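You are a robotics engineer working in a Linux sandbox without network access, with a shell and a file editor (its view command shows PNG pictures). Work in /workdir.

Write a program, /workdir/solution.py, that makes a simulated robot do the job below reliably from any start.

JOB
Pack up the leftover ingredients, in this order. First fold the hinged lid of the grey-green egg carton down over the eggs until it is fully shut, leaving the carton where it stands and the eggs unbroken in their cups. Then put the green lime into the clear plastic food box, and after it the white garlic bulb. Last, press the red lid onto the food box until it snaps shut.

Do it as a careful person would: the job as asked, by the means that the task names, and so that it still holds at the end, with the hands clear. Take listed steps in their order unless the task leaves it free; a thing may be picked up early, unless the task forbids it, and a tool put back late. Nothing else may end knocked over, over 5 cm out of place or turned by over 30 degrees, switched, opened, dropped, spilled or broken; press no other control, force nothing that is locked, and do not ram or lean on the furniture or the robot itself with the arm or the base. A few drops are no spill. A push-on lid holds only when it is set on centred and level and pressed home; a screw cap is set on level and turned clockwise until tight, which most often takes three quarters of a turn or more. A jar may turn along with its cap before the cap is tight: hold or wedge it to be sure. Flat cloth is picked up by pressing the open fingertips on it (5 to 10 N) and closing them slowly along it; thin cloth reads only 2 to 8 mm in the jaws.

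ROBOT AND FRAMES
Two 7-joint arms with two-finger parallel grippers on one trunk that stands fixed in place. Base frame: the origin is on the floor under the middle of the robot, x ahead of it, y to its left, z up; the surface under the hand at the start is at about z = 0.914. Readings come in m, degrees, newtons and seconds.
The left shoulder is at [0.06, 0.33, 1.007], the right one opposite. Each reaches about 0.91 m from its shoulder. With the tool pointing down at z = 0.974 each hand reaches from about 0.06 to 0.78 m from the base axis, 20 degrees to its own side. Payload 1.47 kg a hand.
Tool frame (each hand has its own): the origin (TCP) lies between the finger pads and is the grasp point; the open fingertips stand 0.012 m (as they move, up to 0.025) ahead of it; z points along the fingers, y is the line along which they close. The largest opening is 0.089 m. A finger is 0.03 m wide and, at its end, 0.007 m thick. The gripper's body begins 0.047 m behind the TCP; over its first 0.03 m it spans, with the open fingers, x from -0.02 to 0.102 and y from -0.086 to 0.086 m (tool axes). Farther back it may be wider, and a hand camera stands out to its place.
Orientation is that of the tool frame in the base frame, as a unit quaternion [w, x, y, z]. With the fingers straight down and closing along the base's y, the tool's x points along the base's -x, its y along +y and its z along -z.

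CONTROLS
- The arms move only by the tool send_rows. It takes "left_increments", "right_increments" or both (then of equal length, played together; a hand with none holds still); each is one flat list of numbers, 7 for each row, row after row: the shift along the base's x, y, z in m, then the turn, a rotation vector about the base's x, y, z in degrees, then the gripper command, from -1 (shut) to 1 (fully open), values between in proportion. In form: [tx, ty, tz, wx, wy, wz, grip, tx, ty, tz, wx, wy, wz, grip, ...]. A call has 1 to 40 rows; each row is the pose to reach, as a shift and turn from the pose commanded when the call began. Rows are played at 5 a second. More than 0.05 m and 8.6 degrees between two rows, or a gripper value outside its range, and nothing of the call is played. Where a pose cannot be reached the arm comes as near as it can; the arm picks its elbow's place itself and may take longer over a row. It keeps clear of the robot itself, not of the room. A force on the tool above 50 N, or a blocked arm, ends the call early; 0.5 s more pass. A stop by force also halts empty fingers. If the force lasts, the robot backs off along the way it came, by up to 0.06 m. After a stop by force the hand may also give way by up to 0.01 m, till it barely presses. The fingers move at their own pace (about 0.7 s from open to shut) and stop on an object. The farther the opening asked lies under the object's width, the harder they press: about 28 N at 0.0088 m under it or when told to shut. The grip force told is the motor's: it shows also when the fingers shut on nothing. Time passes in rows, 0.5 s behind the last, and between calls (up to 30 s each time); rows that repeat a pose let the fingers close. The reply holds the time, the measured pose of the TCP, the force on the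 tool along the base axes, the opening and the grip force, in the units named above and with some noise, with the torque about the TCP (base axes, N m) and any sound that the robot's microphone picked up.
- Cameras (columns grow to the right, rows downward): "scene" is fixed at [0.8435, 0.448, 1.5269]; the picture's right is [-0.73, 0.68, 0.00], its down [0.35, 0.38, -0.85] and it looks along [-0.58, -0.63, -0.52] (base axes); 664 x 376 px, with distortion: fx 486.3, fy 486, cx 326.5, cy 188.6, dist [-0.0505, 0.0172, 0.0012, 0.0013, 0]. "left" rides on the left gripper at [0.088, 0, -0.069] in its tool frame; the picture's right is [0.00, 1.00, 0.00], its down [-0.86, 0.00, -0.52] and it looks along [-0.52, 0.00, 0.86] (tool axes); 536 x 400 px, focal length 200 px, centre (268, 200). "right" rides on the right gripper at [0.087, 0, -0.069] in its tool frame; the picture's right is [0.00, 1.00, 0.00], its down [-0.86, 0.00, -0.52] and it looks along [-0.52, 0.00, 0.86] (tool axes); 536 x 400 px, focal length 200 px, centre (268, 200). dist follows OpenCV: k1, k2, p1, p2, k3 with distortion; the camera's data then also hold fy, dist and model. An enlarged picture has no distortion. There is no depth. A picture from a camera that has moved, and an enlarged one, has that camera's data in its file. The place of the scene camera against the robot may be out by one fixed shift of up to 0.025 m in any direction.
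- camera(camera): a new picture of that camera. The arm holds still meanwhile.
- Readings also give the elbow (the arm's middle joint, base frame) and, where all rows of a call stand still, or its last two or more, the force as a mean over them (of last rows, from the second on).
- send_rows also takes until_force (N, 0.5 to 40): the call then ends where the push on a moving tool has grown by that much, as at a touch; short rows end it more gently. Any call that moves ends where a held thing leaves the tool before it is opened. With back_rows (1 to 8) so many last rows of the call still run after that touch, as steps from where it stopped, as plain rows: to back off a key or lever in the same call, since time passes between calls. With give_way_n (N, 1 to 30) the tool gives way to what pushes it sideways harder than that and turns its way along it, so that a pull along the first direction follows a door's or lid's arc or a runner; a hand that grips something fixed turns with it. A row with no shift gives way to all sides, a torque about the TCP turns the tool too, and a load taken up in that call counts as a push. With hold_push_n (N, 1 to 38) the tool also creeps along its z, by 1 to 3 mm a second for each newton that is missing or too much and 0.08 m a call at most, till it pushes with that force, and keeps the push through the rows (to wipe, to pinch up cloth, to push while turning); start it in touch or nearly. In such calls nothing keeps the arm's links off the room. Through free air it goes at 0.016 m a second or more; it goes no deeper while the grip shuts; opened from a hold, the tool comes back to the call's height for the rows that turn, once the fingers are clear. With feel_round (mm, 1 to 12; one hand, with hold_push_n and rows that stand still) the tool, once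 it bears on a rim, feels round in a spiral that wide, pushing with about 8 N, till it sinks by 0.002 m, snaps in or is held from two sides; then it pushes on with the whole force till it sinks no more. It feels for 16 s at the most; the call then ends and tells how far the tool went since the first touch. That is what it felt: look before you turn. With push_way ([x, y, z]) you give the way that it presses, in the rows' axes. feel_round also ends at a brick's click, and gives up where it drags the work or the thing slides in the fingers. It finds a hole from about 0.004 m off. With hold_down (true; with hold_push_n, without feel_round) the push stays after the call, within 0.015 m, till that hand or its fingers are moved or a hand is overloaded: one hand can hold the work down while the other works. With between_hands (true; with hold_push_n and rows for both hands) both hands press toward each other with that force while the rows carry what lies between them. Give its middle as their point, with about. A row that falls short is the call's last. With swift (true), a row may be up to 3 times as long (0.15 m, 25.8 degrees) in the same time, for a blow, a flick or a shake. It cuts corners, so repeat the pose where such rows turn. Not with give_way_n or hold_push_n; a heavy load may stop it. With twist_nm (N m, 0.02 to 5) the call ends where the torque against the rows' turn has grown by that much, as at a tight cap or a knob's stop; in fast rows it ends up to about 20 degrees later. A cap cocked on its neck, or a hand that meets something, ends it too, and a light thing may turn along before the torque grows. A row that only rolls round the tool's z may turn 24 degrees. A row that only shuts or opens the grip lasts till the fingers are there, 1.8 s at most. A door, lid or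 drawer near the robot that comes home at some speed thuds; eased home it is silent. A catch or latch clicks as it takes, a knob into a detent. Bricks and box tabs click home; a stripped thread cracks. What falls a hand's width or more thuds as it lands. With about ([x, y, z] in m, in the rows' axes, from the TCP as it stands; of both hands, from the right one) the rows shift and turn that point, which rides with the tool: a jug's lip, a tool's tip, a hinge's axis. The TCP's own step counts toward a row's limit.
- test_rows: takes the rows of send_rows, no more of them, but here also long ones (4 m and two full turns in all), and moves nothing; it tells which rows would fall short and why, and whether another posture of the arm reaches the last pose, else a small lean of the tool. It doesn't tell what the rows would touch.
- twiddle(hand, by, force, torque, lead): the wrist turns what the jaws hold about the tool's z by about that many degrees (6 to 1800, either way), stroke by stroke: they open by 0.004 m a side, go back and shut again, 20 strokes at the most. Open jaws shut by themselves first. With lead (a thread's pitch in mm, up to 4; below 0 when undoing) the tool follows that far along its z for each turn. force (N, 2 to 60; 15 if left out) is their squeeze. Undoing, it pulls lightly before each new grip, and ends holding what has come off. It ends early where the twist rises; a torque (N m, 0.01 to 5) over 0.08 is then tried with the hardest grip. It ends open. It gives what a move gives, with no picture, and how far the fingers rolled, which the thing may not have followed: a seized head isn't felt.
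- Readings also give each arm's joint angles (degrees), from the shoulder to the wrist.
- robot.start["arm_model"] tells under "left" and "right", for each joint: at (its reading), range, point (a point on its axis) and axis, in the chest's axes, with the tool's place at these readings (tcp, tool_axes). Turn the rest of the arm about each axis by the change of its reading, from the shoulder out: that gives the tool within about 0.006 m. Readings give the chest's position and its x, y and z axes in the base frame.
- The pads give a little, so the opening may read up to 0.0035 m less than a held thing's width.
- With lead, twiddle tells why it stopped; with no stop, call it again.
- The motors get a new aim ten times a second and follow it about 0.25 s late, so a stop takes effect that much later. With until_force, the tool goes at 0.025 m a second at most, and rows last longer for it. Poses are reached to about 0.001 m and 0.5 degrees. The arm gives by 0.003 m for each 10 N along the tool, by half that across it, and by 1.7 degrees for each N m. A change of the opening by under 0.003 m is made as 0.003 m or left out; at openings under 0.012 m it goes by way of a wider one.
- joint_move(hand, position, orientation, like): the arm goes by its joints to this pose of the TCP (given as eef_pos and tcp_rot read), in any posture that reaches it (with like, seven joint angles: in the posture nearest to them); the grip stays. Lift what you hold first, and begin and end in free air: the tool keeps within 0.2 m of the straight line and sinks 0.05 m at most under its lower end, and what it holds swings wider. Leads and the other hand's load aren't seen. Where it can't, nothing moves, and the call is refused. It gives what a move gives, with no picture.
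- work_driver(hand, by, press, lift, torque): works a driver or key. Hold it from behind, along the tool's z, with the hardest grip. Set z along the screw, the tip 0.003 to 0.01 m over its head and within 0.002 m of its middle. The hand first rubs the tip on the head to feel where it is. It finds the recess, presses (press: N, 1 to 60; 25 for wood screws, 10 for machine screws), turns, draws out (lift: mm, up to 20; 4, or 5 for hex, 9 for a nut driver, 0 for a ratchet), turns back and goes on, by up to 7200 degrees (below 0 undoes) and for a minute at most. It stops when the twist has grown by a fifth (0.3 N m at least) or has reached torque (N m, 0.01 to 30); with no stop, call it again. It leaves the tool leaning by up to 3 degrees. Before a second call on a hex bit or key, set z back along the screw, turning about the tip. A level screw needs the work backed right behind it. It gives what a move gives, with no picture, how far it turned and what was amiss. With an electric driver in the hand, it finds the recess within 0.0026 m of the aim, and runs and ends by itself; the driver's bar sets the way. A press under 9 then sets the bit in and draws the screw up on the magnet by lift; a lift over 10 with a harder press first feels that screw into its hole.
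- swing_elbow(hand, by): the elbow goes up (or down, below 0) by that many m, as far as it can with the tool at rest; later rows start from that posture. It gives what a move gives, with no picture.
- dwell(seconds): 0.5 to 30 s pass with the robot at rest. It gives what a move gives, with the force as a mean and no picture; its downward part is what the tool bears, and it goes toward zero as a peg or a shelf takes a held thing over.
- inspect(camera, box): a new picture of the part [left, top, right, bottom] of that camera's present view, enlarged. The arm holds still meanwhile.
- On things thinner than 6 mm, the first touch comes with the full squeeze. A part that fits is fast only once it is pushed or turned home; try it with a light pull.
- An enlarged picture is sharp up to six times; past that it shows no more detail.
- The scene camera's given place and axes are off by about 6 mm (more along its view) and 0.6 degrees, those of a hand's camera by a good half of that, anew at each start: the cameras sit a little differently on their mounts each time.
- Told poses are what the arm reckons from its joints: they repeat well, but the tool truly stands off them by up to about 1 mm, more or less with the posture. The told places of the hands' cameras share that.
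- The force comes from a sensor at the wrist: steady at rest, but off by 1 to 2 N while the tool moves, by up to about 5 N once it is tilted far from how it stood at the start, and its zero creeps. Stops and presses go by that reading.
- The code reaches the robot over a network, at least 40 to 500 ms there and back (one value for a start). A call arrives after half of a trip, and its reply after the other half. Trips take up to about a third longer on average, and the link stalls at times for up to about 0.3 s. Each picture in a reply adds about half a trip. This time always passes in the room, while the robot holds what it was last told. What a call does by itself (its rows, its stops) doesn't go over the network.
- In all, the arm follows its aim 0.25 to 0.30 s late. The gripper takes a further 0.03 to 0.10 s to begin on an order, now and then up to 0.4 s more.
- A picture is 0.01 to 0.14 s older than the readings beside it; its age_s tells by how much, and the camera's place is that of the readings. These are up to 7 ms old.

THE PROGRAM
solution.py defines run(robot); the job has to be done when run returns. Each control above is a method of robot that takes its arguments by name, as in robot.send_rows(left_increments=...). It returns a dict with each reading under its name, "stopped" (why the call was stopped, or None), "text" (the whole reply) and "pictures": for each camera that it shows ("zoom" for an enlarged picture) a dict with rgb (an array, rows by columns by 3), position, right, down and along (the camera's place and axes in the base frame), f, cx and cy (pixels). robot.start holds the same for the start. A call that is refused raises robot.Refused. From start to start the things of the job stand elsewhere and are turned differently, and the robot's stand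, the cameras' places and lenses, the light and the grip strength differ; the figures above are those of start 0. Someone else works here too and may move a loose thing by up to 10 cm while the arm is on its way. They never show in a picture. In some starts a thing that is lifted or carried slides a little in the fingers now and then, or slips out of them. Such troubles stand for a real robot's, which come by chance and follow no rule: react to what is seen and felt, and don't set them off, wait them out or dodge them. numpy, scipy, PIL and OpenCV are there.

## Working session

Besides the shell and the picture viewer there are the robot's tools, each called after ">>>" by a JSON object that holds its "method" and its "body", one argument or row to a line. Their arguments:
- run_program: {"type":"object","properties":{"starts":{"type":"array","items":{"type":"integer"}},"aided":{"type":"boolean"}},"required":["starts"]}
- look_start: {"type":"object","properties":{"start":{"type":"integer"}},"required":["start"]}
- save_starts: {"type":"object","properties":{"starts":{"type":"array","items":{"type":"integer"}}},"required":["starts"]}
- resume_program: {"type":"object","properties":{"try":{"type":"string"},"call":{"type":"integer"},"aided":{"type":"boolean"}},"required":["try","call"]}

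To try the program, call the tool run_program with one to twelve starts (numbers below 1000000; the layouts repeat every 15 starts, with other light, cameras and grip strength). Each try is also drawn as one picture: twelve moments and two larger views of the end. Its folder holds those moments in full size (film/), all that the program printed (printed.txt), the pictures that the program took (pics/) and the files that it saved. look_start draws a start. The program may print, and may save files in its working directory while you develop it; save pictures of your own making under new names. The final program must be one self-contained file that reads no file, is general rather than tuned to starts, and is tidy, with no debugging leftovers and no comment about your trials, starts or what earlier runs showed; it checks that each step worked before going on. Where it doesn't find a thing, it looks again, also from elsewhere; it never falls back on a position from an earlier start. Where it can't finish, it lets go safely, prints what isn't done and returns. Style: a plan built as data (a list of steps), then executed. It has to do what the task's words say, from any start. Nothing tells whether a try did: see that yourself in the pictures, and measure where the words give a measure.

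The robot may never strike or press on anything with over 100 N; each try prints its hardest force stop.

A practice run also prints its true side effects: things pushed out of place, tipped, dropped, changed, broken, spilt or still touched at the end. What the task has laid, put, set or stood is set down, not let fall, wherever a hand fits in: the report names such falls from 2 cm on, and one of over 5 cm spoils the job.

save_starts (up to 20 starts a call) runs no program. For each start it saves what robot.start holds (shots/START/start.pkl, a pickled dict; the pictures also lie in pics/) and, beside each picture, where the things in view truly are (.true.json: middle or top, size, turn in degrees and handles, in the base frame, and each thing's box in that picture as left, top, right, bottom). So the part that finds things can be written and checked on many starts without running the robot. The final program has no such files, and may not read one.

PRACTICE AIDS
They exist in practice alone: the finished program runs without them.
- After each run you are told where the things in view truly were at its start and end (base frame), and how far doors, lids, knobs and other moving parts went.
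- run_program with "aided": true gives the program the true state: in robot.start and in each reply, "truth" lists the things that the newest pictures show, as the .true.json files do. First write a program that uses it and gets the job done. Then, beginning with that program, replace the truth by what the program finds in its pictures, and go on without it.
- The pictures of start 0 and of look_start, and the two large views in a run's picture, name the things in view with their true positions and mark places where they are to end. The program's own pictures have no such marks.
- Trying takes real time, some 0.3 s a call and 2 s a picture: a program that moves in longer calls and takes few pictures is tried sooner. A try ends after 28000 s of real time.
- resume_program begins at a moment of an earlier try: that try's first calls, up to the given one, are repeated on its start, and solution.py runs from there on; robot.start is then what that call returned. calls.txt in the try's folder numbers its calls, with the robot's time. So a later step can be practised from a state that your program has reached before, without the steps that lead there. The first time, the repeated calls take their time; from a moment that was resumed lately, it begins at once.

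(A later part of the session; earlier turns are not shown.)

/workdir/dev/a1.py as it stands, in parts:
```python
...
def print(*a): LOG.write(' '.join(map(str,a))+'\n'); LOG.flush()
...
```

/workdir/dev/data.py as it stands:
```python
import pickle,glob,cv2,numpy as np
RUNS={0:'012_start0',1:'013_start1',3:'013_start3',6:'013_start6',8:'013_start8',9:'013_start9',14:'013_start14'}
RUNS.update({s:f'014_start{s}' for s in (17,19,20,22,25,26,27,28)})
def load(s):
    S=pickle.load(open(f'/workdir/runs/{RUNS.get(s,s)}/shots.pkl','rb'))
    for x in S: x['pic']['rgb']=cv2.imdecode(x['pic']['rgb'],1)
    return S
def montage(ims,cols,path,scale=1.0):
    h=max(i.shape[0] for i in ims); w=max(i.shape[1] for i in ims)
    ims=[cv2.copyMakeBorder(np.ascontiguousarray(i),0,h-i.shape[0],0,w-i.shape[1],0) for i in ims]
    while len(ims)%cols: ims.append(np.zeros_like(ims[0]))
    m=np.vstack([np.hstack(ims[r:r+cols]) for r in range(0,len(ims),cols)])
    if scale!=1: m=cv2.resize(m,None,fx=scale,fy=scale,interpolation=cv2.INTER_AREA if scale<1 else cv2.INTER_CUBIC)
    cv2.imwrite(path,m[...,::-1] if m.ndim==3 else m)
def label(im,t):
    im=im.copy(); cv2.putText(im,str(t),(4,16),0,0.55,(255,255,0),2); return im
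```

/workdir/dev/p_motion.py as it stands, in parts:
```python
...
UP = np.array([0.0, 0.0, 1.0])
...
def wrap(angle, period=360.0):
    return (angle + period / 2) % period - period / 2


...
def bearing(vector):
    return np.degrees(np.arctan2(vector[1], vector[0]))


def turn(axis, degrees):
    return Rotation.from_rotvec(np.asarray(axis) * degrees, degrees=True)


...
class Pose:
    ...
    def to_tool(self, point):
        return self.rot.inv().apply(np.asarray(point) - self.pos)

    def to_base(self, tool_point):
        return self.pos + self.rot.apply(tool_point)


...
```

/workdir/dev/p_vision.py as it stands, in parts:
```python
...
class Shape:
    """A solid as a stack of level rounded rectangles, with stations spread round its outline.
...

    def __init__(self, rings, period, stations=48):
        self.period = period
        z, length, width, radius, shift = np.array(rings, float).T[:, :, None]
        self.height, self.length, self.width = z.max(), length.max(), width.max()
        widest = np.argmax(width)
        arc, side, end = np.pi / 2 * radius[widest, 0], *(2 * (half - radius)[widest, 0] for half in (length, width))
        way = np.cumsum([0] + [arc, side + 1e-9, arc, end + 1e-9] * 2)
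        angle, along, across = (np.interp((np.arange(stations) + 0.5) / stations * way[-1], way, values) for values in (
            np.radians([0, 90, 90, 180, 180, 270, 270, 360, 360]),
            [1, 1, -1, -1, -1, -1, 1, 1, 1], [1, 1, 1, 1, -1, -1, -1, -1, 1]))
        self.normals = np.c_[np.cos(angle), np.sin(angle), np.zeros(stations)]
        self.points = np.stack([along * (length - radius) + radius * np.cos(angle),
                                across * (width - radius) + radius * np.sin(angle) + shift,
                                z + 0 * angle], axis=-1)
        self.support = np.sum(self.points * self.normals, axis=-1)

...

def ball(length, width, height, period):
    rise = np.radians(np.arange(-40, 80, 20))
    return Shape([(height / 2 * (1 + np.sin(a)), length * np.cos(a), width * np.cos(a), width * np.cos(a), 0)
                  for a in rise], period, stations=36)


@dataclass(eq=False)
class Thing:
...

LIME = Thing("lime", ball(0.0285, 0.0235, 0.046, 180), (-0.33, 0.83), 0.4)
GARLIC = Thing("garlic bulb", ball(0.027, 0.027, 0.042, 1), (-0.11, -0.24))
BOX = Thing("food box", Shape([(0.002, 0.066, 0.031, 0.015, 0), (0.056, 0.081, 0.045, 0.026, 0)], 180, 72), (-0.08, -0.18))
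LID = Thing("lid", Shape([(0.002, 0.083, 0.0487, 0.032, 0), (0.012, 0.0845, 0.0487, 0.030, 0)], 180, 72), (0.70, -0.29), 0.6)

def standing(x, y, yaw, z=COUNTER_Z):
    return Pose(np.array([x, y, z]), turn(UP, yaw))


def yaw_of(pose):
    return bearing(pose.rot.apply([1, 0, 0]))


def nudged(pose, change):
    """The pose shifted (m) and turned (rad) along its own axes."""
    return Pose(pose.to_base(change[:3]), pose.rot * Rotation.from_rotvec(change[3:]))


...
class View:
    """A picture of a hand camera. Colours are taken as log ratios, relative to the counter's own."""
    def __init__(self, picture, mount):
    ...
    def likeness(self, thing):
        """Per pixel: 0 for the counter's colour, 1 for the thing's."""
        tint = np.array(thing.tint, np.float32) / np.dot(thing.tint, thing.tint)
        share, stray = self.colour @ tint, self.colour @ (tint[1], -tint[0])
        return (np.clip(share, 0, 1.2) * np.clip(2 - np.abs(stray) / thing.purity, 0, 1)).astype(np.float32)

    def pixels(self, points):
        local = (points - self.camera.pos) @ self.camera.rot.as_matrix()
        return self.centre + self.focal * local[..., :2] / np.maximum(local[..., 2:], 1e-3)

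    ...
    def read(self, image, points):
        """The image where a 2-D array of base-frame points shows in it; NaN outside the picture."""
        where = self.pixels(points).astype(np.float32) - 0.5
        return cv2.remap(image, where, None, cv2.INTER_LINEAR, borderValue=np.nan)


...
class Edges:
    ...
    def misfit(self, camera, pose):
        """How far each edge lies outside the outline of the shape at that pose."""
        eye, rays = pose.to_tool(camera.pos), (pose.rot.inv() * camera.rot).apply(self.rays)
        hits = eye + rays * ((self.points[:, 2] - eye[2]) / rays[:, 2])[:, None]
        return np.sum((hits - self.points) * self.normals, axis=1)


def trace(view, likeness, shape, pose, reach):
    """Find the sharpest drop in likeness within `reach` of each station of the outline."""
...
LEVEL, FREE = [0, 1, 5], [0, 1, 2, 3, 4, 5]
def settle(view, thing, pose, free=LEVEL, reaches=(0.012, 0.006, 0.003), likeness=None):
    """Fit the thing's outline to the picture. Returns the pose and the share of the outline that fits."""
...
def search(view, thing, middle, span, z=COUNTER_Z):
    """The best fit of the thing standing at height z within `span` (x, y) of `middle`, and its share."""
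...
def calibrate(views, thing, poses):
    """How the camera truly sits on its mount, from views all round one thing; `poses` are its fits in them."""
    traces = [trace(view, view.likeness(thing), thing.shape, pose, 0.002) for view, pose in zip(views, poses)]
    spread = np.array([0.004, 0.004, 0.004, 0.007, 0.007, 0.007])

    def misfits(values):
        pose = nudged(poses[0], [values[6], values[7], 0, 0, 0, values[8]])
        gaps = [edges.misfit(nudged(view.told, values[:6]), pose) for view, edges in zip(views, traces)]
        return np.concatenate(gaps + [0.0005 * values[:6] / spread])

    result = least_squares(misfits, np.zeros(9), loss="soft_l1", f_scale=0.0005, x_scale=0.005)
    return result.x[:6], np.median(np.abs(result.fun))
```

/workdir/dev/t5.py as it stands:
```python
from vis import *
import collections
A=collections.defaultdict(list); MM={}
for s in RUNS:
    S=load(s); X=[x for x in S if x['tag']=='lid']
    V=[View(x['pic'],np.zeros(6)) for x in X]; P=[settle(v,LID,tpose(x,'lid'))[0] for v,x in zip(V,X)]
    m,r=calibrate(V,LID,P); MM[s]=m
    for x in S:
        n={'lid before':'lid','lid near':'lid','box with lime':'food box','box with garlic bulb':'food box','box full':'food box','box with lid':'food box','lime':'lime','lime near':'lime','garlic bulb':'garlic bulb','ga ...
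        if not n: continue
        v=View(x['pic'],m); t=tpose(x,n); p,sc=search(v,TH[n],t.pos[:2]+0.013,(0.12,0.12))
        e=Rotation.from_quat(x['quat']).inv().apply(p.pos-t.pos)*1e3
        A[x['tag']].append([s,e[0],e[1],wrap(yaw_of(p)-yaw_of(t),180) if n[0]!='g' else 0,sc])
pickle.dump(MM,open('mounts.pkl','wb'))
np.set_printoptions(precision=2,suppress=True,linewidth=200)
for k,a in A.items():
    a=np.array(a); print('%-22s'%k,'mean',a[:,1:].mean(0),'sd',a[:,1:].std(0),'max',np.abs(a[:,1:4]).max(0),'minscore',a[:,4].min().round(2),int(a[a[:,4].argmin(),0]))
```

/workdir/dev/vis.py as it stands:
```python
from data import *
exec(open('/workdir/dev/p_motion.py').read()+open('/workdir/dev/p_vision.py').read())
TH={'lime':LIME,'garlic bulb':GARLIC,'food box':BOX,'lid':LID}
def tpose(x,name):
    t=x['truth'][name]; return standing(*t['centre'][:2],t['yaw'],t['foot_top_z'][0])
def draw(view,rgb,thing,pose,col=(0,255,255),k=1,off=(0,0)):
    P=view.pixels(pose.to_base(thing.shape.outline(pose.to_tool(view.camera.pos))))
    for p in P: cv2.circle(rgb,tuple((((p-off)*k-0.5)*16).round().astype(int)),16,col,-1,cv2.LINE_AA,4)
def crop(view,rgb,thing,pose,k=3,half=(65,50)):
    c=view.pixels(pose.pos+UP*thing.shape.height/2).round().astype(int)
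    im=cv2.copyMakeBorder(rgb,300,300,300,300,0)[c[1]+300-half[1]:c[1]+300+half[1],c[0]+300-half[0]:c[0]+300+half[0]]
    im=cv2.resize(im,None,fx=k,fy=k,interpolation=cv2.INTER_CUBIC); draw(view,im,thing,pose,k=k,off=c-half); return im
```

View /workdir/dev/v.png

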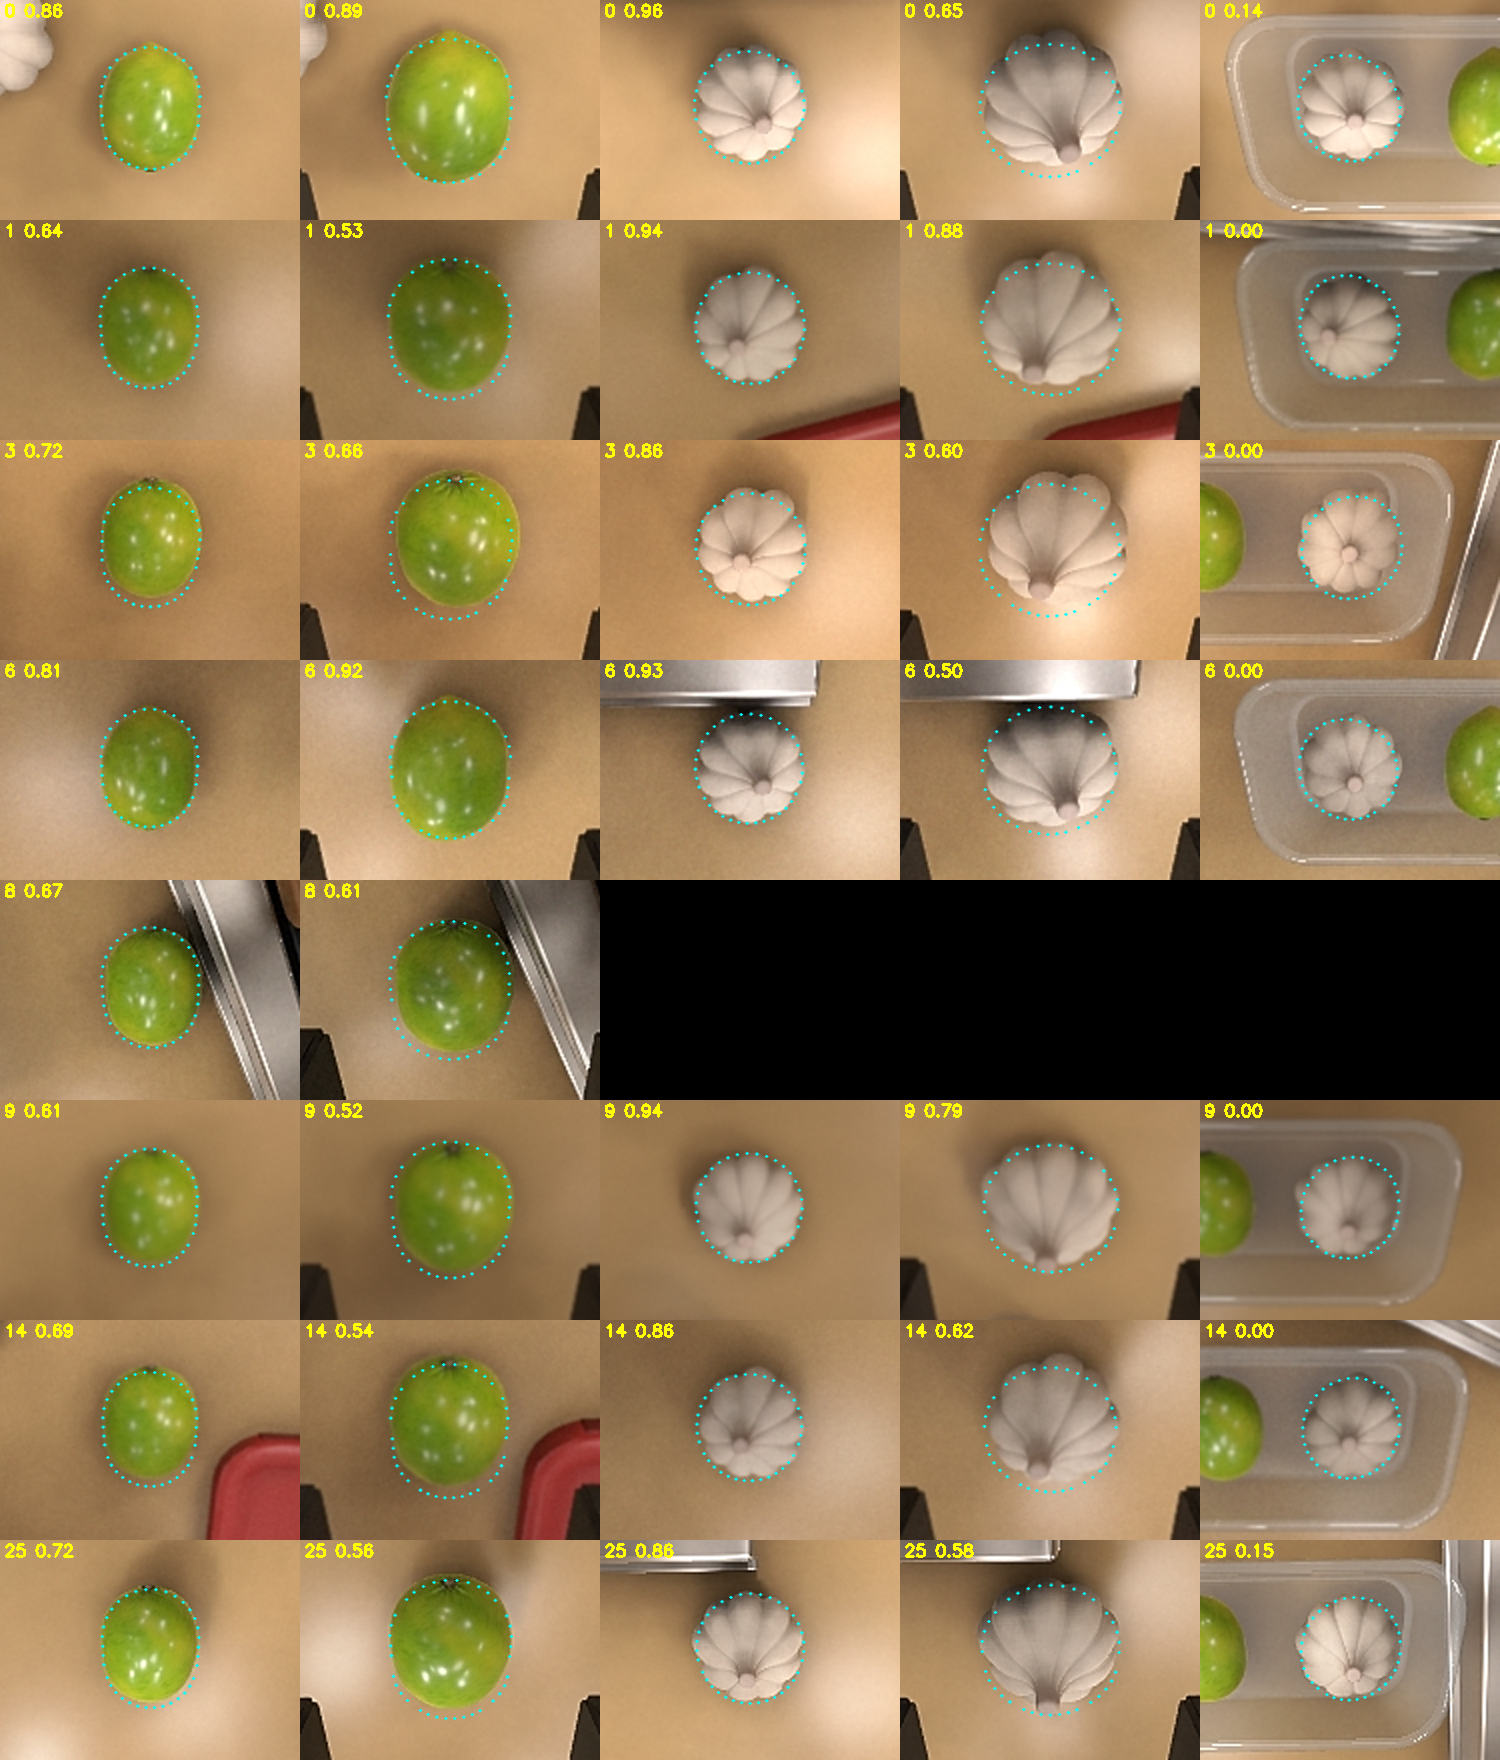

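View /workdir/dev/v2.png

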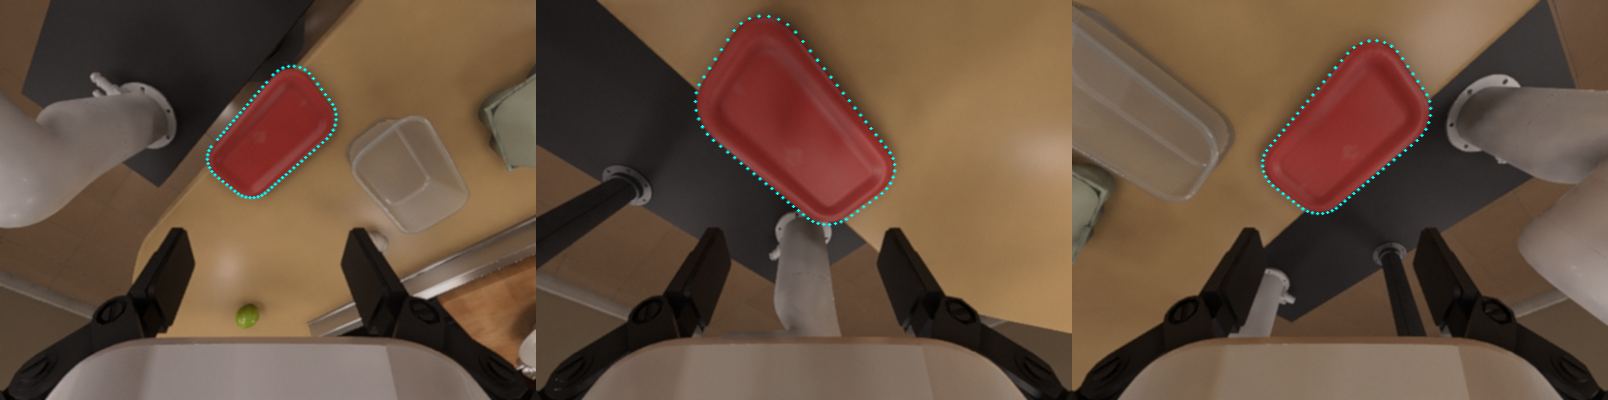

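```bash
cd /workdir/dev && python3 - <<'EOF'
s=open('p_vision.py').read()
old=s[s.index("    spread = np.array([0.004"):]
new='''    spread = np.array([0.0035, 0.0035, 0.0035, 0.007, 0.007, 0.007])

    def misfits(values):
        pose = nudged(poses[0], [values[6], values[7], 0, 0, 0, values[8]])
        gaps = np.concatenate([edges.misfit(nudged(view.told, values[:6]), pose) for view, edges in zip(views, traces)])
        return np.r_[gaps / (1 + (gaps / 0.0005) ** 2) ** 0.25, 0.0005 * values[:6] / spread]

    result = least_squares(misfits, np.zeros(9), x_scale=0.005)
    return result.x[:6], np.median(np.abs(result.fun))
'''
s=s.replace(old,new).replace("(-0.33, 0.83), 0.4)","(-0.24, 0.55), 0.5)")
open('p_vision.py','w').write(s)
EOF
python3 t5.py; cat > t7.py <<'EOF'
from vis import *
MM=pickle.load(open('mounts.pkl','rb'))
def sdf(h,L,W,r):
    q=np.abs(h[:,:2])-[L-r,W-r]; return np.linalg.norm(np.maximum(q,0),axis=1)+np.minimum(q.max(1),0)-r
def res(rays,cam,pose,rings):
    eye=pose.to_tool(cam.pos); d=(pose.rot.inv()*cam.rot).apply(rays)
    return np.min([sdf(eye+d*((z-eye[2])/d[:,2])[:,None],L,W,r) for z,L,W,r in rings],0)
for n in ('lime','garlic bulb'):
    obs=[]
    for s in RUNS:
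        for x in load(s):
            if x['tag'] in (n,n+' near'):
                v=View(x['pic'],MM[s]); th=TH[n]; p=settle(v,th,tpose(x,n))[0]; e=trace(v,v.likeness(th),th.shape,p,0.004)
                obs.append((e.rays,v.camera,tpose(x,n)))
    def rings(q): return [(q[2]+q[3]*np.sin(a),(q[0] if n=='lime' else q[1])*np.cos(a),q[1]*np.cos(a),q[1]*np.cos(a)) for a in np.radians(np.arange(-40,80,20))]
    def f(q): return np.concatenate([res(r,c,nudged(p,[q[4],q[5],0,0,0,0]),rings(q)) for r,c,p in obs])
    R=least_squares(f,[0.028,0.024,0.022,0.022,0,0],loss='soft_l1',f_scale=0.001,x_scale=0.005); print(n,(R.x*1e3).round(1),np.median(np.abs(R.fun))*1e3)
EOF
python3 t7.py
```

```text
lime                   mean [ 0.61 -0.07 -4.7   0.92] sd [1.73 0.65 7.85 0.11] max [ 4.82  1.85 20.02] minscore 0.72 9
lime near              mean [ 2.09  0.02 -0.4   0.82] sd [ 2.4   0.9  10.46  0.13] max [ 6.88  2.59 23.63] minscore 0.64 9
box with lime          mean [-0.02 -0.2   0.14  0.88] sd [0.86 1.1  0.43 0.1 ] max [1.74 2.28 1.01] minscore 0.65 1
garlic bulb            mean [1.25 0.   0.   0.88] sd [0.85 0.91 0.   0.05] max [2.79 1.54 0.  ] minscore 0.77 28
garlic bulb near       mean [3.93 0.06 0.   0.66] sd [1.04 1.01 0.   0.11] max [5.64 2.05 0.  ] minscore 0.51 20
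box with garlic bulb   mean [ 0.07 -0.27  0.08  0.88] sd [0.85 0.97 0.4  0.1 ] max [1.58 2.16 0.96] minscore 0.64 1
box full               mean [ 0.03 -0.12  0.15  0.87] sd [0.98 1.13 0.45 0.1 ] max [1.84 2.36 1.1 ] minscore 0.63 1
lid before             mean [ 0.02 -0.47 -0.08  0.97] sd [0.83 0.75 0.34 0.03] max [1.41 1.87 0.76] minscore 0.89 0
lid near               mean [ 0.44 -0.42 -0.01  0.85] sd [0.86 0.78 0.3  0.02] max [1.72 2.14 0.58] minscore 0.82 17
box with lid           mean [-0.49  0.7  -0.01  0.83] sd [0.97 3.82 0.73 0.11] max [ 1.89 13.27  1.88] minscore 0.57 1
lime [28.1 23.2 19.5 24.8  1.3 -0.1] 0.7553350258321447
garlic bulb [28.  27.5 14.7 22.4 -0.5  0.4] 0.8428062048084495
```

```bash
cd /workdir/dev && python3 - <<'EOF'
s=open('p_vision.py').read()
s=s.replace("def __init__(self, rings, period, stations=48):","def __init__(self, rings, period, stations, stretch=1.0):")
s=s.replace("""        self.normals = np.c_[np.cos(angle), np.sin(angle), np.zeros(stations)]
        self.points = np.stack([along * (length - radius) + radius * np.cos(angle),
""","""        self.normals = np.c_[np.cos(angle), stretch * np.sin(angle), np.zeros(stations)]
        self.normals /= np.linalg.norm(self.normals, axis=1, keepdims=True)
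        self.points = np.stack([stretch * (along * (length - radius) + radius * np.cos(angle)),
""")
s=s.replace("z.max(), length.max(), width.max()","z.max(), stretch * length.max(), width.max()")
a=s.index("def ball"); b=s.index("@dataclass(eq=False)")
s=s[:a]+'''def ball(radius, waist, stretch=1.0):
    """A rounded fruit that is widest at the height `waist`."""
    rings = [(waist + 0.023 * np.sin(a), *[radius * np.cos(a)] * 3, 0) for a in np.radians(np.arange(-40, 80, 20))]
    return Shape(rings, 1 if stretch == 1 else 180, 36, stretch)


'''+s[b:]
s=s.replace("ball(0.0285, 0.0235, 0.046, 180)","ball(0.0237, 0.021, 1.17)").replace("ball(0.027, 0.027, 0.042, 1)","ball(0.0275, 0.015)")
open('p_vision.py','w').write(s)
EOF
python3 t5.py | grep -v box; cat > t8.py <<'EOF'
from vis import *
MM=pickle.load(open('mounts.pkl','rb')); ims=[]
np.set_printoptions(precision=1,suppress=True,linewidth=200)
for s in RUNS:
    S=load(s); X={x['tag']:x for x in S}
    if 'lid held' not in X: continue
    x=X['lid near']; hand=Pose(x['pos']-0.01*UP,Rotation.from_quat(x['quat'])); v=View(x['pic'],MM[s]); p,_=settle(v,LID,tpose(x,'lid'))
    held=Pose(hand.to_tool(p.pos),hand.rot.inv()*p.rot); out='%2d'%s
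    for tag in ('lid held','box with lid'):
        x=X[tag]; hand=Pose(x['pos'],Rotation.from_quat(x['quat'])); v=View(x['pic'],MM[s])
        p,sc=settle(v,LID,Pose(hand.to_base(held.pos),hand.rot*held.rot),FREE,(0.012,0.008,0.004,0.002))
        c=hand.to_tool(p.to_base([0,0,0.0085])); up=(hand.rot.inv()*p.rot).apply(UP)
        out+=' | %.2f c %s true %s up %s yaw %.1f'%(sc,c*1e3,hand.to_tool(x['truth']['lid']['centre'])*1e3,np.degrees(up[:2]),wrap(bearing((hand.rot.inv()*p.rot).apply([1,0,0])),180))
    print(out)
    if s in (1,19,25,22,17,9):
        im=x['pic']['rgb'].copy(); draw(v,im,LID,p); b,sc=search(v,BOX,tpose(x,'food box').pos[:2],(0.1,0.1)); draw(v,im,BOX,b,(255,0,255)); ims.append(label(im,'%d %.2f'%(s,sc)))
montage(ims,3,'v.png')
EOF
python3 t8.py
```

```text
lime                   mean [ 0.3  -0.03 -2.55  0.99] sd [1.71 0.64 4.52 0.01] max [ 3.64  1.21 10.86] minscore 0.97 6
lime near              mean [ 0.94 -0.15 -1.16  0.97] sd [1.97 0.71 7.95 0.05] max [ 4.46  1.39 16.24] minscore 0.81 20
garlic bulb            mean [-0.31  0.01  0.    0.91] sd [0.83 0.9  0.   0.06] max [1.57 1.5  0.  ] minscore 0.78 28
garlic bulb near       mean [ 0.56 -0.13  0.    0.69] sd [0.89 0.86 0.   0.11] max [2.15 1.8  0.  ] minscore 0.55 6
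lid before             mean [ 0.02 -0.47 -0.08  0.97] sd [0.83 0.75 0.34 0.03] max [1.41 1.87 0.76] minscore 0.89 0
lid near               mean [ 0.44 -0.42 -0.01  0.85] sd [0.86 0.78 0.3  0.02] max [1.72 2.14 0.58] minscore 0.82 17
 0 | 0.82 c [ 1.5 43.7 29.7] true [-0.4 42.2 29.9] up [ 0.7 -0.4] yaw 0.4 | 0.86 c [ 1.4 43.6 28.1] true [ 0.5 43.1 29.2] up [1.5 0.2] yaw 0.5
 1 | 0.82 c [ 1.7 41.9 30.2] true [ 0.3 42.6 30. ] up [ 1.1 -0.3] yaw 0.1 | 0.78 c [ 1.3 42.5 28.3] true [ 0.2 43.3 29.5] up [ 0.3 -0.6] yaw -0.1
 3 | 0.82 c [ -0.3 -44.   28.6] true [  0.6 -43.7  28.9] up [0.6 1.1] yaw -0.3 | 0.84 c [  0.8 -41.8  29.5] true [  0.  -42.8  29.2] up [0.9 1. ] yaw -0.6
 6 | 0.82 c [-0.3 41.7 30. ] true [-1.  42.6 29.4] up [ 0.7 -0.8] yaw 0.1 | 0.84 c [ 0.1 42.  30.4] true [-0.8 42.9 30.6] up [ 0.9 -0.7] yaw 0.1
 9 | 0.77 c [  0.4 -42.6  30.4] true [ -1.3 -42.7  29.5] up [-1.   0.4] yaw 0.3 | 0.79 c [ -1.4 -43.   30. ] true [ -0.3 -43.3  29.3] up [0.8 0. ] yaw -0.8
14 | 0.78 c [ -1.4 -43.1  29.7] true [ -0.2 -42.7  29.4] up [0.2 0.3] yaw 0.3 | 0.74 c [  0.4 -42.4  30.2] true [ -2.8 -43.3  31.1] up [-0.2  0.3] yaw 0.1
17 | 0.76 c [  1.5 -43.2  28.2] true [ -0.4 -42.7  28.8] up [0.4 0.3] yaw -0.0 | 0.71 c [  0.1 -43.4  30.4] true [ -1.1 -43.4  29.9] up [2.1 2.8] yaw -2.0
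19 | 0.77 c [  0.7 -44.3  29. ] true [ -0.3 -42.   29.1] up [0.1 0.7] yaw 0.1 | 0.81 c [  0.1 -41.8  35.2] true [  1.9 -41.9  35.4] up [ 0.6 -3.2] yaw -0.8
20 | 0.83 c [ 0.1 42.5 30.2] true [ 0.4 43.1 29.5] up [-0.3 -0.4] yaw 0.6 | 0.83 c [ 0.2 42.5 30. ] true [ 0.3 42.4 29.9] up [-0.4 -0.1] yaw -0.0
22 | 0.86 c [ 0.2 41.7 30.8] true [-0.  42.5 29.8] up [ 0.5 -0.9] yaw 0.8 | 0.83 c [ 0.1 42.1 31.2] true [-0.8 42.9 29.7] up [ 1.2 -1.5] yaw 1.3
25 | 0.82 c [ -0.6 -41.9  29.3] true [ -0.8 -41.8  29.3] up [0.3 0.7] yaw -0.7 | 0.88 c [  0.1 -41.8  34.2] true [  0.2 -42.4  34.5] up [ 0.7 -2.9] yaw -1.3
26 | 0.82 c [  1.7 -42.8  30.6] true [  0.3 -42.6  30.9] up [0.5 0.8] yaw 0.2 | 0.81 c [  0.1 -42.9  30.3] true [ -0.7 -42.5  30.6] up [0.7 0.4] yaw -0.1
27 | 0.80 c [  0.7 -44.   30.3] true [  0.  -42.9  30.5] up [0.5 0.6] yaw -0.5 | 0.85 c [ -1.  -42.4  29.7] true [ -0.  -42.6  30.1] up [0.9 0.8] yaw -1.2
```

View /workdir/dev/v.png

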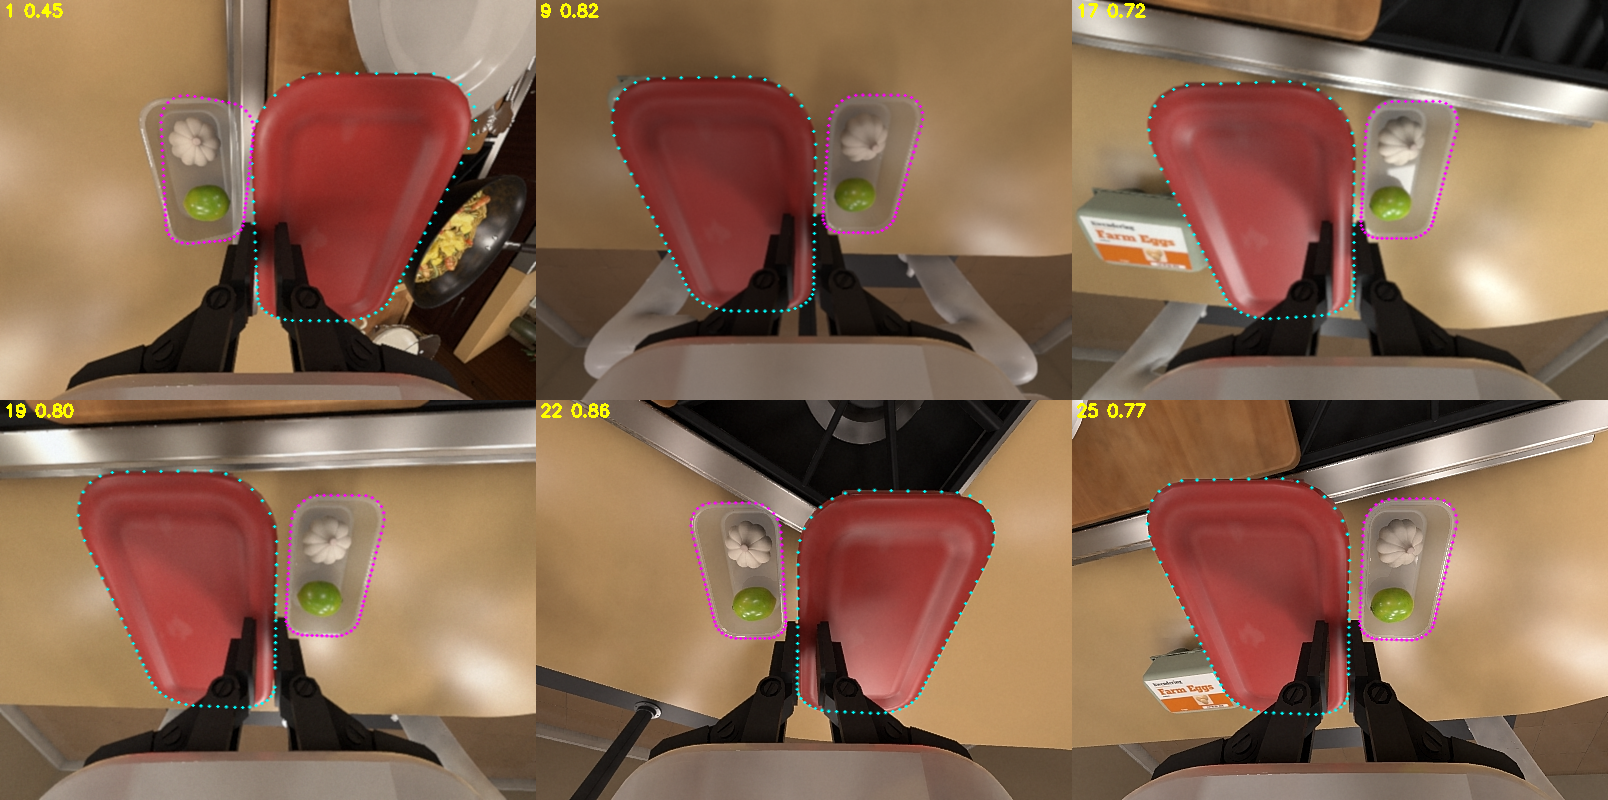

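```bash
cd /workdir/dev && cat > t9.py <<'EOF'
from vis import *
MM=pickle.load(open('mounts.pkl','rb')); ims=[]
np.set_printoptions(precision=2,suppress=True,linewidth=200)
def ribs(view,spots):
    a=np.radians(np.arange(0,360,6)); out=[]
    for r,z in ((0.012,0.036),(0.016,0.033),(0.020,0.029)):
        P=spots[:,None]+np.c_[r*np.cos(a),r*np.sin(a),z+0*a]
        out.append(view.read(view.brightness,P))
    out=np.array(out); k=2
    d=out-0.5*(np.roll(out,k,2)+np.roll(out,-k,2))
    prod=(d[0]*d[1]+d[1]*d[2]+d[0]*d[2])/3
    q=np.sign(prod)*np.sqrt(np.abs(prod))
    return np.sort(q.reshape(len(spots),6,10).mean(2),axis=1)[:,:4].mean(1)
for s in RUNS:
    out='%2d'%s
    for x in load(s):
        if x['tag'] in ('box with lime','box with garlic bulb','box full'):
            v=View(x['pic'],MM[s]); b=tpose(x,'food box')
            g=np.stack(np.meshgrid(np.arange(-0.05,0.051,0.002),np.arange(-0.012,0.0121,0.002),[0.004]),-1).reshape(-1,3); P=b.to_base(g)
            if x['tag']!='box with lime': P=P[np.linalg.norm((P-tpose(x,'lime').pos)[:,:2],axis=1)>0.04]
            r=ribs(v,P); i=r.argmax(); out+=' | %5.1f'%(r[i]*1e3)
            if x['tag']=='box full': out+=' err %.1f'%(np.linalg.norm((P[i]-tpose(x,'garlic bulb').pos)[:2])*1e3)
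    print(out)
EOF
python3 t9.py; python3 -c "
from data import *
ims=[]
for s in [0,1,8,9,17,26]:
    S=load(s); ims+=[label(x['pic']['rgb'][20:260,120:420],s) for x in S[:3]]
montage(ims,6,'v.png')
print(S[0]['truth']['egg box lid'],S[0]['truth']['egg box'])
"
```

```text
 0 |   2.4 |   3.6 |  30.5 err 6.3
 1 |   1.7 |   1.2 |  29.7 err 4.6
 3 |   3.4 |   2.5 |  20.2 err 8.2
 6 |   3.3 |   3.4 |  24.4 err 6.1
 8
 9 |   5.0 |   4.7 |  21.8 err 6.7
14 |   3.4 |   2.6 |  26.2 err 2.7
17 |   2.8 |   3.8 |  20.7 err 4.4
19 |   5.1 |   5.6 |  26.2 err 0.9
20 |   3.3 |   2.4 |  32.4 err 5.2
22 |   5.1 |   3.8 |  33.1 err 2.7
25 |   2.9 |   2.7 |  23.0 err 4.7
26 |   2.8 |   5.5 |  27.4 err 7.6
27 |   5.8 |   4.3 |  27.5 err 0.5
28 |   4.4 |   4.1 |  26.4 err 9.2
{'name': 'egg box lid', 'centre': [0.493, 0.23, 1.007], 'handles': [[0.46, 0.23, 1.056]], 'moves': 'turns', 'axis': [0.0, 1.0, 0.0], 'pivot': [0.483, 0.23, 0.949], 'now': 75.0, 'shut_open': [0.0, 150.0]} {'name': 'egg box', 'centre': [0.43, 0.23, 0.931], 'size': [0.156, 0.106, 0.034], 'yaw': -90.0, 'tilt': 0, 'foot_top_z': [0.914, 0.948]}
```

View /workdir/dev/v.png

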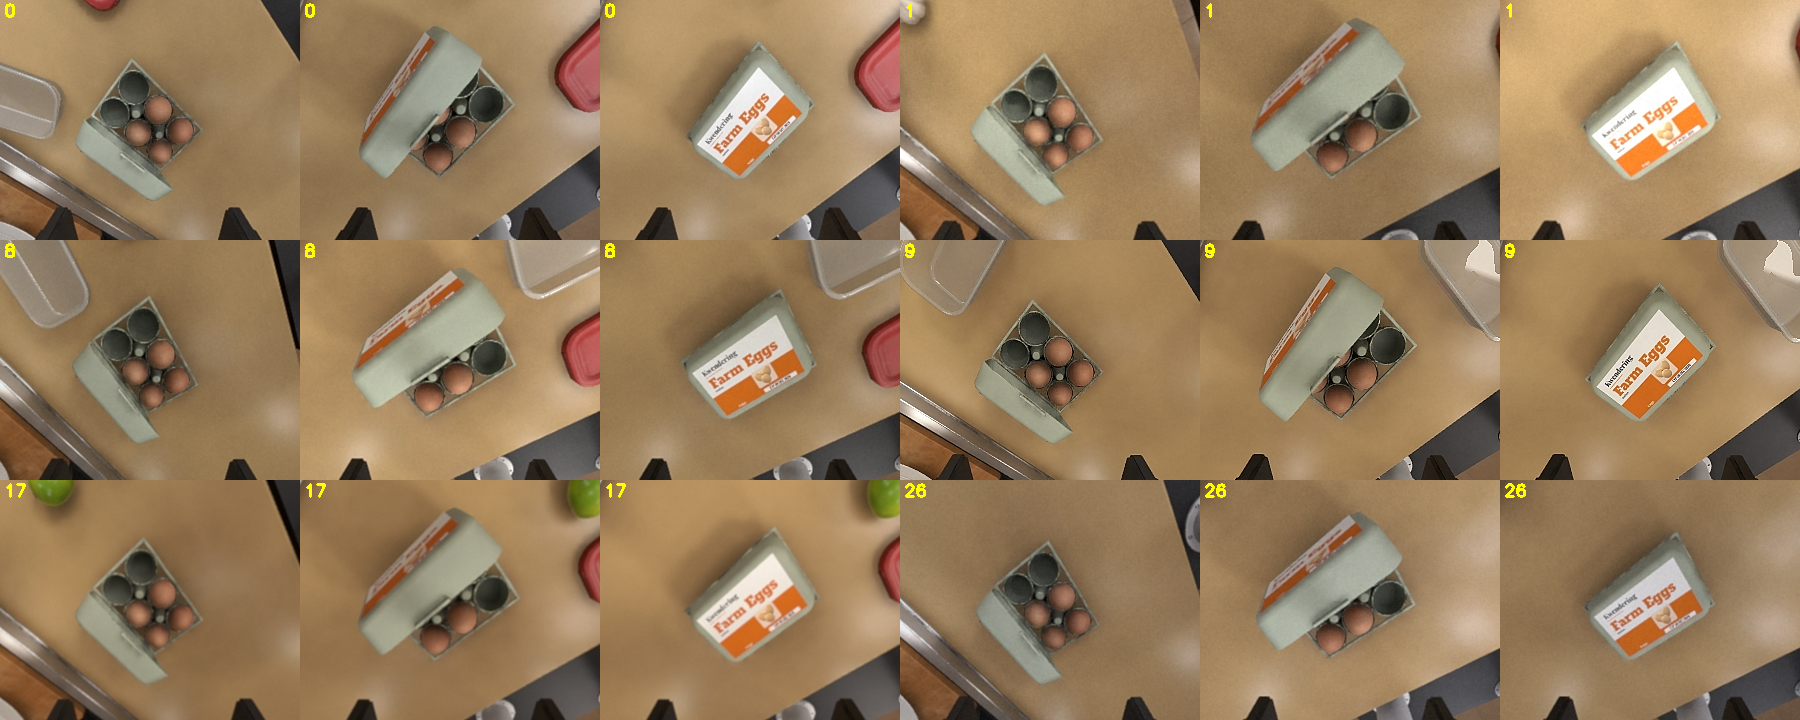

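```bash
cd /workdir/dev && python3 - <<'EOF'
s=open('p_vision.py').read()
a=s.index("@dataclass(eq=False)"); b=s.index("def standing")
s=s[:a]+'''@dataclass(eq=False)
class Thing:
    """`tints` are its colours as offsets from the counter's; `purity` is how far a hue may stray from them."""
    name: str
    shape: Shape
    tints: list
    purity: float = np.inf


HINGE = np.array([0.0, 0.053, 0.035])
CARTON_LID_DEPTH = 0.036


def on_carton_lid(angle, out, above):
    """A point of the carton's frame: `out` from the hinge along the lid, `above` the plane of its rim."""
    return HINGE + turn([-1, 0, 0], angle).apply([0, -out, above])


def carton_with_lid_at(angle):
    rings = [(0.002, 0.068, 0.043, 0.018, 0), (0.034, 0.078, 0.053, 0.004, 0)]
    if angle == 0:
        rings.append((0.066, 0.071, 0.046, 0.012, 0))
    for out in (0.008, 0.102) if angle else ():
        _, shift, z = on_carton_lid(angle, out, CARTON_LID_DEPTH / 2)
        rings.append((z, 0.075, CARTON_LID_DEPTH / 2, 0.005, shift))
    return Thing("egg carton", Shape(rings, 360, 72), [(-0.17, -0.20), (0.50, 0.55)], 0.6)


CARTONS = {angle: carton_with_lid_at(angle) for angle in (0, 60, 75, 90, 105)}
LIME = Thing("lime", ball(0.0237, 0.021, 1.17), [(-0.24, 0.55)], 0.5)
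GARLIC = Thing("garlic bulb", ball(0.0275, 0.015), [(-0.11, -0.24)])
BOX = Thing("food box", Shape([(0.002, 0.066, 0.031, 0.015, 0), (0.056, 0.081, 0.045, 0.026, 0)], 180, 72), [(-0.08, -0.18)])
LID = Thing("red lid", Shape([(0.002, 0.083, 0.0487, 0.032, 0), (0.012, 0.0845, 0.0487, 0.030, 0)], 180, 72), [(0.70, -0.29)], 0.6)


'''+s[b:]
a=s.index("        tint = np.array(thing.tint"); b=s.index("    def pixels")
s=s[:a]+'''        likeness = np.zeros(self.brightness.shape, np.float32)
        for tint in thing.tints:
            tint = np.array(tint) / np.dot(tint, tint)
            share, stray = self.colour @ tint, self.colour @ (tint[1], -tint[0])
            np.maximum(likeness, np.minimum(share, 1.2) * np.clip(2 - np.abs(stray) / thing.purity, 0, 1), out=likeness)
        return likeness

'''+s[b:]
open('p_vision.py','w').write(s)
EOF
cat > t10.py <<'EOF'
from vis import *
import time
ims=[]
for s in RUNS:
    S=load(s); out='%2d'%s; t=tpose(S[1],'egg box')
    for k,x in enumerate(S[:3]):
        v=View(x['pic'],np.zeros(6)); t0=time.time(); p,sc=search(v,CARTONS[75],(0.48,0.15),(0.25,0.3))
        if k==2: p0=p; p=t
        sh=[settle(v,c,p)[1] for c in CARTONS.values()]
        out+=' | %.2f e %4.1f %4.1f %5.1f %s'%(sc,*((p.pos-t.pos)[:2]*1e3),wrap(yaw_of(p)+90),' '.join('%.2f'%q for q in sh))
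        if s in (0,9,17,26): im=x['pic']['rgb'].copy(); draw(v,im,CARTONS[75 if k<2 else 0],p); ims.append(im[20:260,120:420])
    print(out,'%.1fs'%(time.time()-t0))
montage(ims,6,'v.png')
EOF
python3 t10.py
```

```text
 0 | 0.47 e 58.3  2.6 179.8 0.58 0.42 0.47 0.47 0.69 | 0.49 e -0.6  1.0   3.8 0.45 0.68 0.49 0.30 0.26 | 0.49 e  0.0  0.0   0.0 0.49 0.46 0.43 0.26 0.26 0.3s
 1 | 0.76 e -5.0 -9.4   0.3 0.51 0.53 0.76 0.32 0.31 | 0.79 e -1.7 -0.5   0.3 0.40 0.48 0.79 0.34 0.28 | 0.49 e  0.0  0.0   0.0 1.00 0.46 0.31 0.11 0.14 0.3s
 3 | 0.48 e  1.5  0.5   0.3 0.50 0.50 0.38 0.29 0.44 | 0.52 e -261.1 -16.1   0.4 0.33 0.50 0.52 0.45 0.32 | 0.53 e  0.0  0.0   0.0 0.49 0.46 0.45 0.23 0.23 0.4s
 6 | 0.69 e -1.4 -17.3   0.3 0.49 0.50 0.69 0.28 0.30 | 0.75 e  4.5  1.1   0.7 0.49 0.76 0.75 0.34 0.30 | 0.59 e  0.0  0.0   0.0 0.96 0.46 0.46 0.26 0.26 0.4s
 8 | 0.72 e  0.2 -0.2  -0.1 0.51 0.50 0.72 0.50 0.50 | 0.73 e -0.9  4.0   0.8 0.46 0.70 0.73 0.33 0.29 | 0.50 e  0.0  0.0   0.0 0.97 0.46 0.47 0.26 0.26 0.3s
 9 | 0.48 e 63.9  2.7 179.3 0.53 0.45 0.47 0.47 0.47 | 0.58 e -1.8  3.2   2.0 0.46 0.75 0.58 0.35 0.30 | 0.49 e  0.0  0.0   0.0 0.75 0.32 0.33 0.15 0.15 0.3s
14 | 0.71 e -8.2 -13.6   0.3 0.51 0.50 0.71 0.30 0.31 | 0.76 e  2.2 -3.9   0.2 0.47 0.73 0.74 0.34 0.29 | 0.47 e  0.0  0.0   0.0 0.99 0.46 0.46 0.26 0.26 0.3s
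17 | 0.66 e -3.1 -7.4   0.2 0.51 0.51 0.67 0.29 0.29 | 0.73 e -5.3  2.8   0.8 0.45 0.73 0.73 0.33 0.27 | 0.47 e  0.0  0.0   0.0 0.96 0.31 0.31 0.15 0.23 0.3s
19 | 0.75 e  0.6 -11.4  -0.2 0.51 0.51 0.74 0.31 0.31 | 0.77 e  0.6  2.9  -0.0 0.45 0.50 0.77 0.35 0.27 | 0.50 e  0.0  0.0   0.0 1.00 0.30 0.31 0.12 0.12 0.3s
20 | 0.72 e -7.5 -6.9   0.2 0.51 0.51 0.72 0.30 0.31 | 0.78 e -3.9 -2.1   0.1 0.43 0.51 0.78 0.37 0.30 | 0.51 e  0.0  0.0   0.0 1.00 0.46 0.47 0.26 0.26 0.3s
22 | 0.75 e  0.3 -2.4   0.1 0.51 0.54 0.75 0.50 0.50 | 0.74 e  0.2  4.8   0.0 0.40 0.49 0.74 0.34 0.26 | 0.51 e  0.0  0.0   0.0 1.00 0.31 0.31 0.11 0.11 0.3s
25 | 0.78 e -3.3 -1.5  -0.4 0.51 0.54 0.78 0.50 0.50 | 0.80 e -0.0  0.3   0.0 0.42 0.48 0.80 0.35 0.29 | 0.50 e  0.0  0.0   0.0 1.00 0.47 0.47 0.18 0.28 0.3s
26 | 0.59 e 286.3 140.9  -2.1 0.40 0.51 0.59 0.58 0.56 | 0.49 e -6.8  4.7   3.7 0.69 0.68 0.49 0.33 0.26 | 0.44 e  0.0  0.0   0.0 0.50 0.34 0.29 0.13 0.13 0.3s
27 | 0.69 e  0.2 -0.5  -0.1 0.51 0.51 0.69 0.50 0.50 | 0.64 e -0.8  5.0   0.2 0.46 0.72 0.64 0.35 0.30 | 0.51 e  0.0  0.0   0.0 0.94 0.33 0.31 0.20 0.19 0.4s
28 | 0.64 e  3.4 -10.8  -0.1 0.51 0.50 0.65 0.29 0.39 | 0.74 e -1.9  5.8   0.7 0.40 0.76 0.72 0.37 0.30 | 0.49 e  0.0  0.0   0.0 0.90 0.46 0.46 0.26 0.26 0.4s
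```

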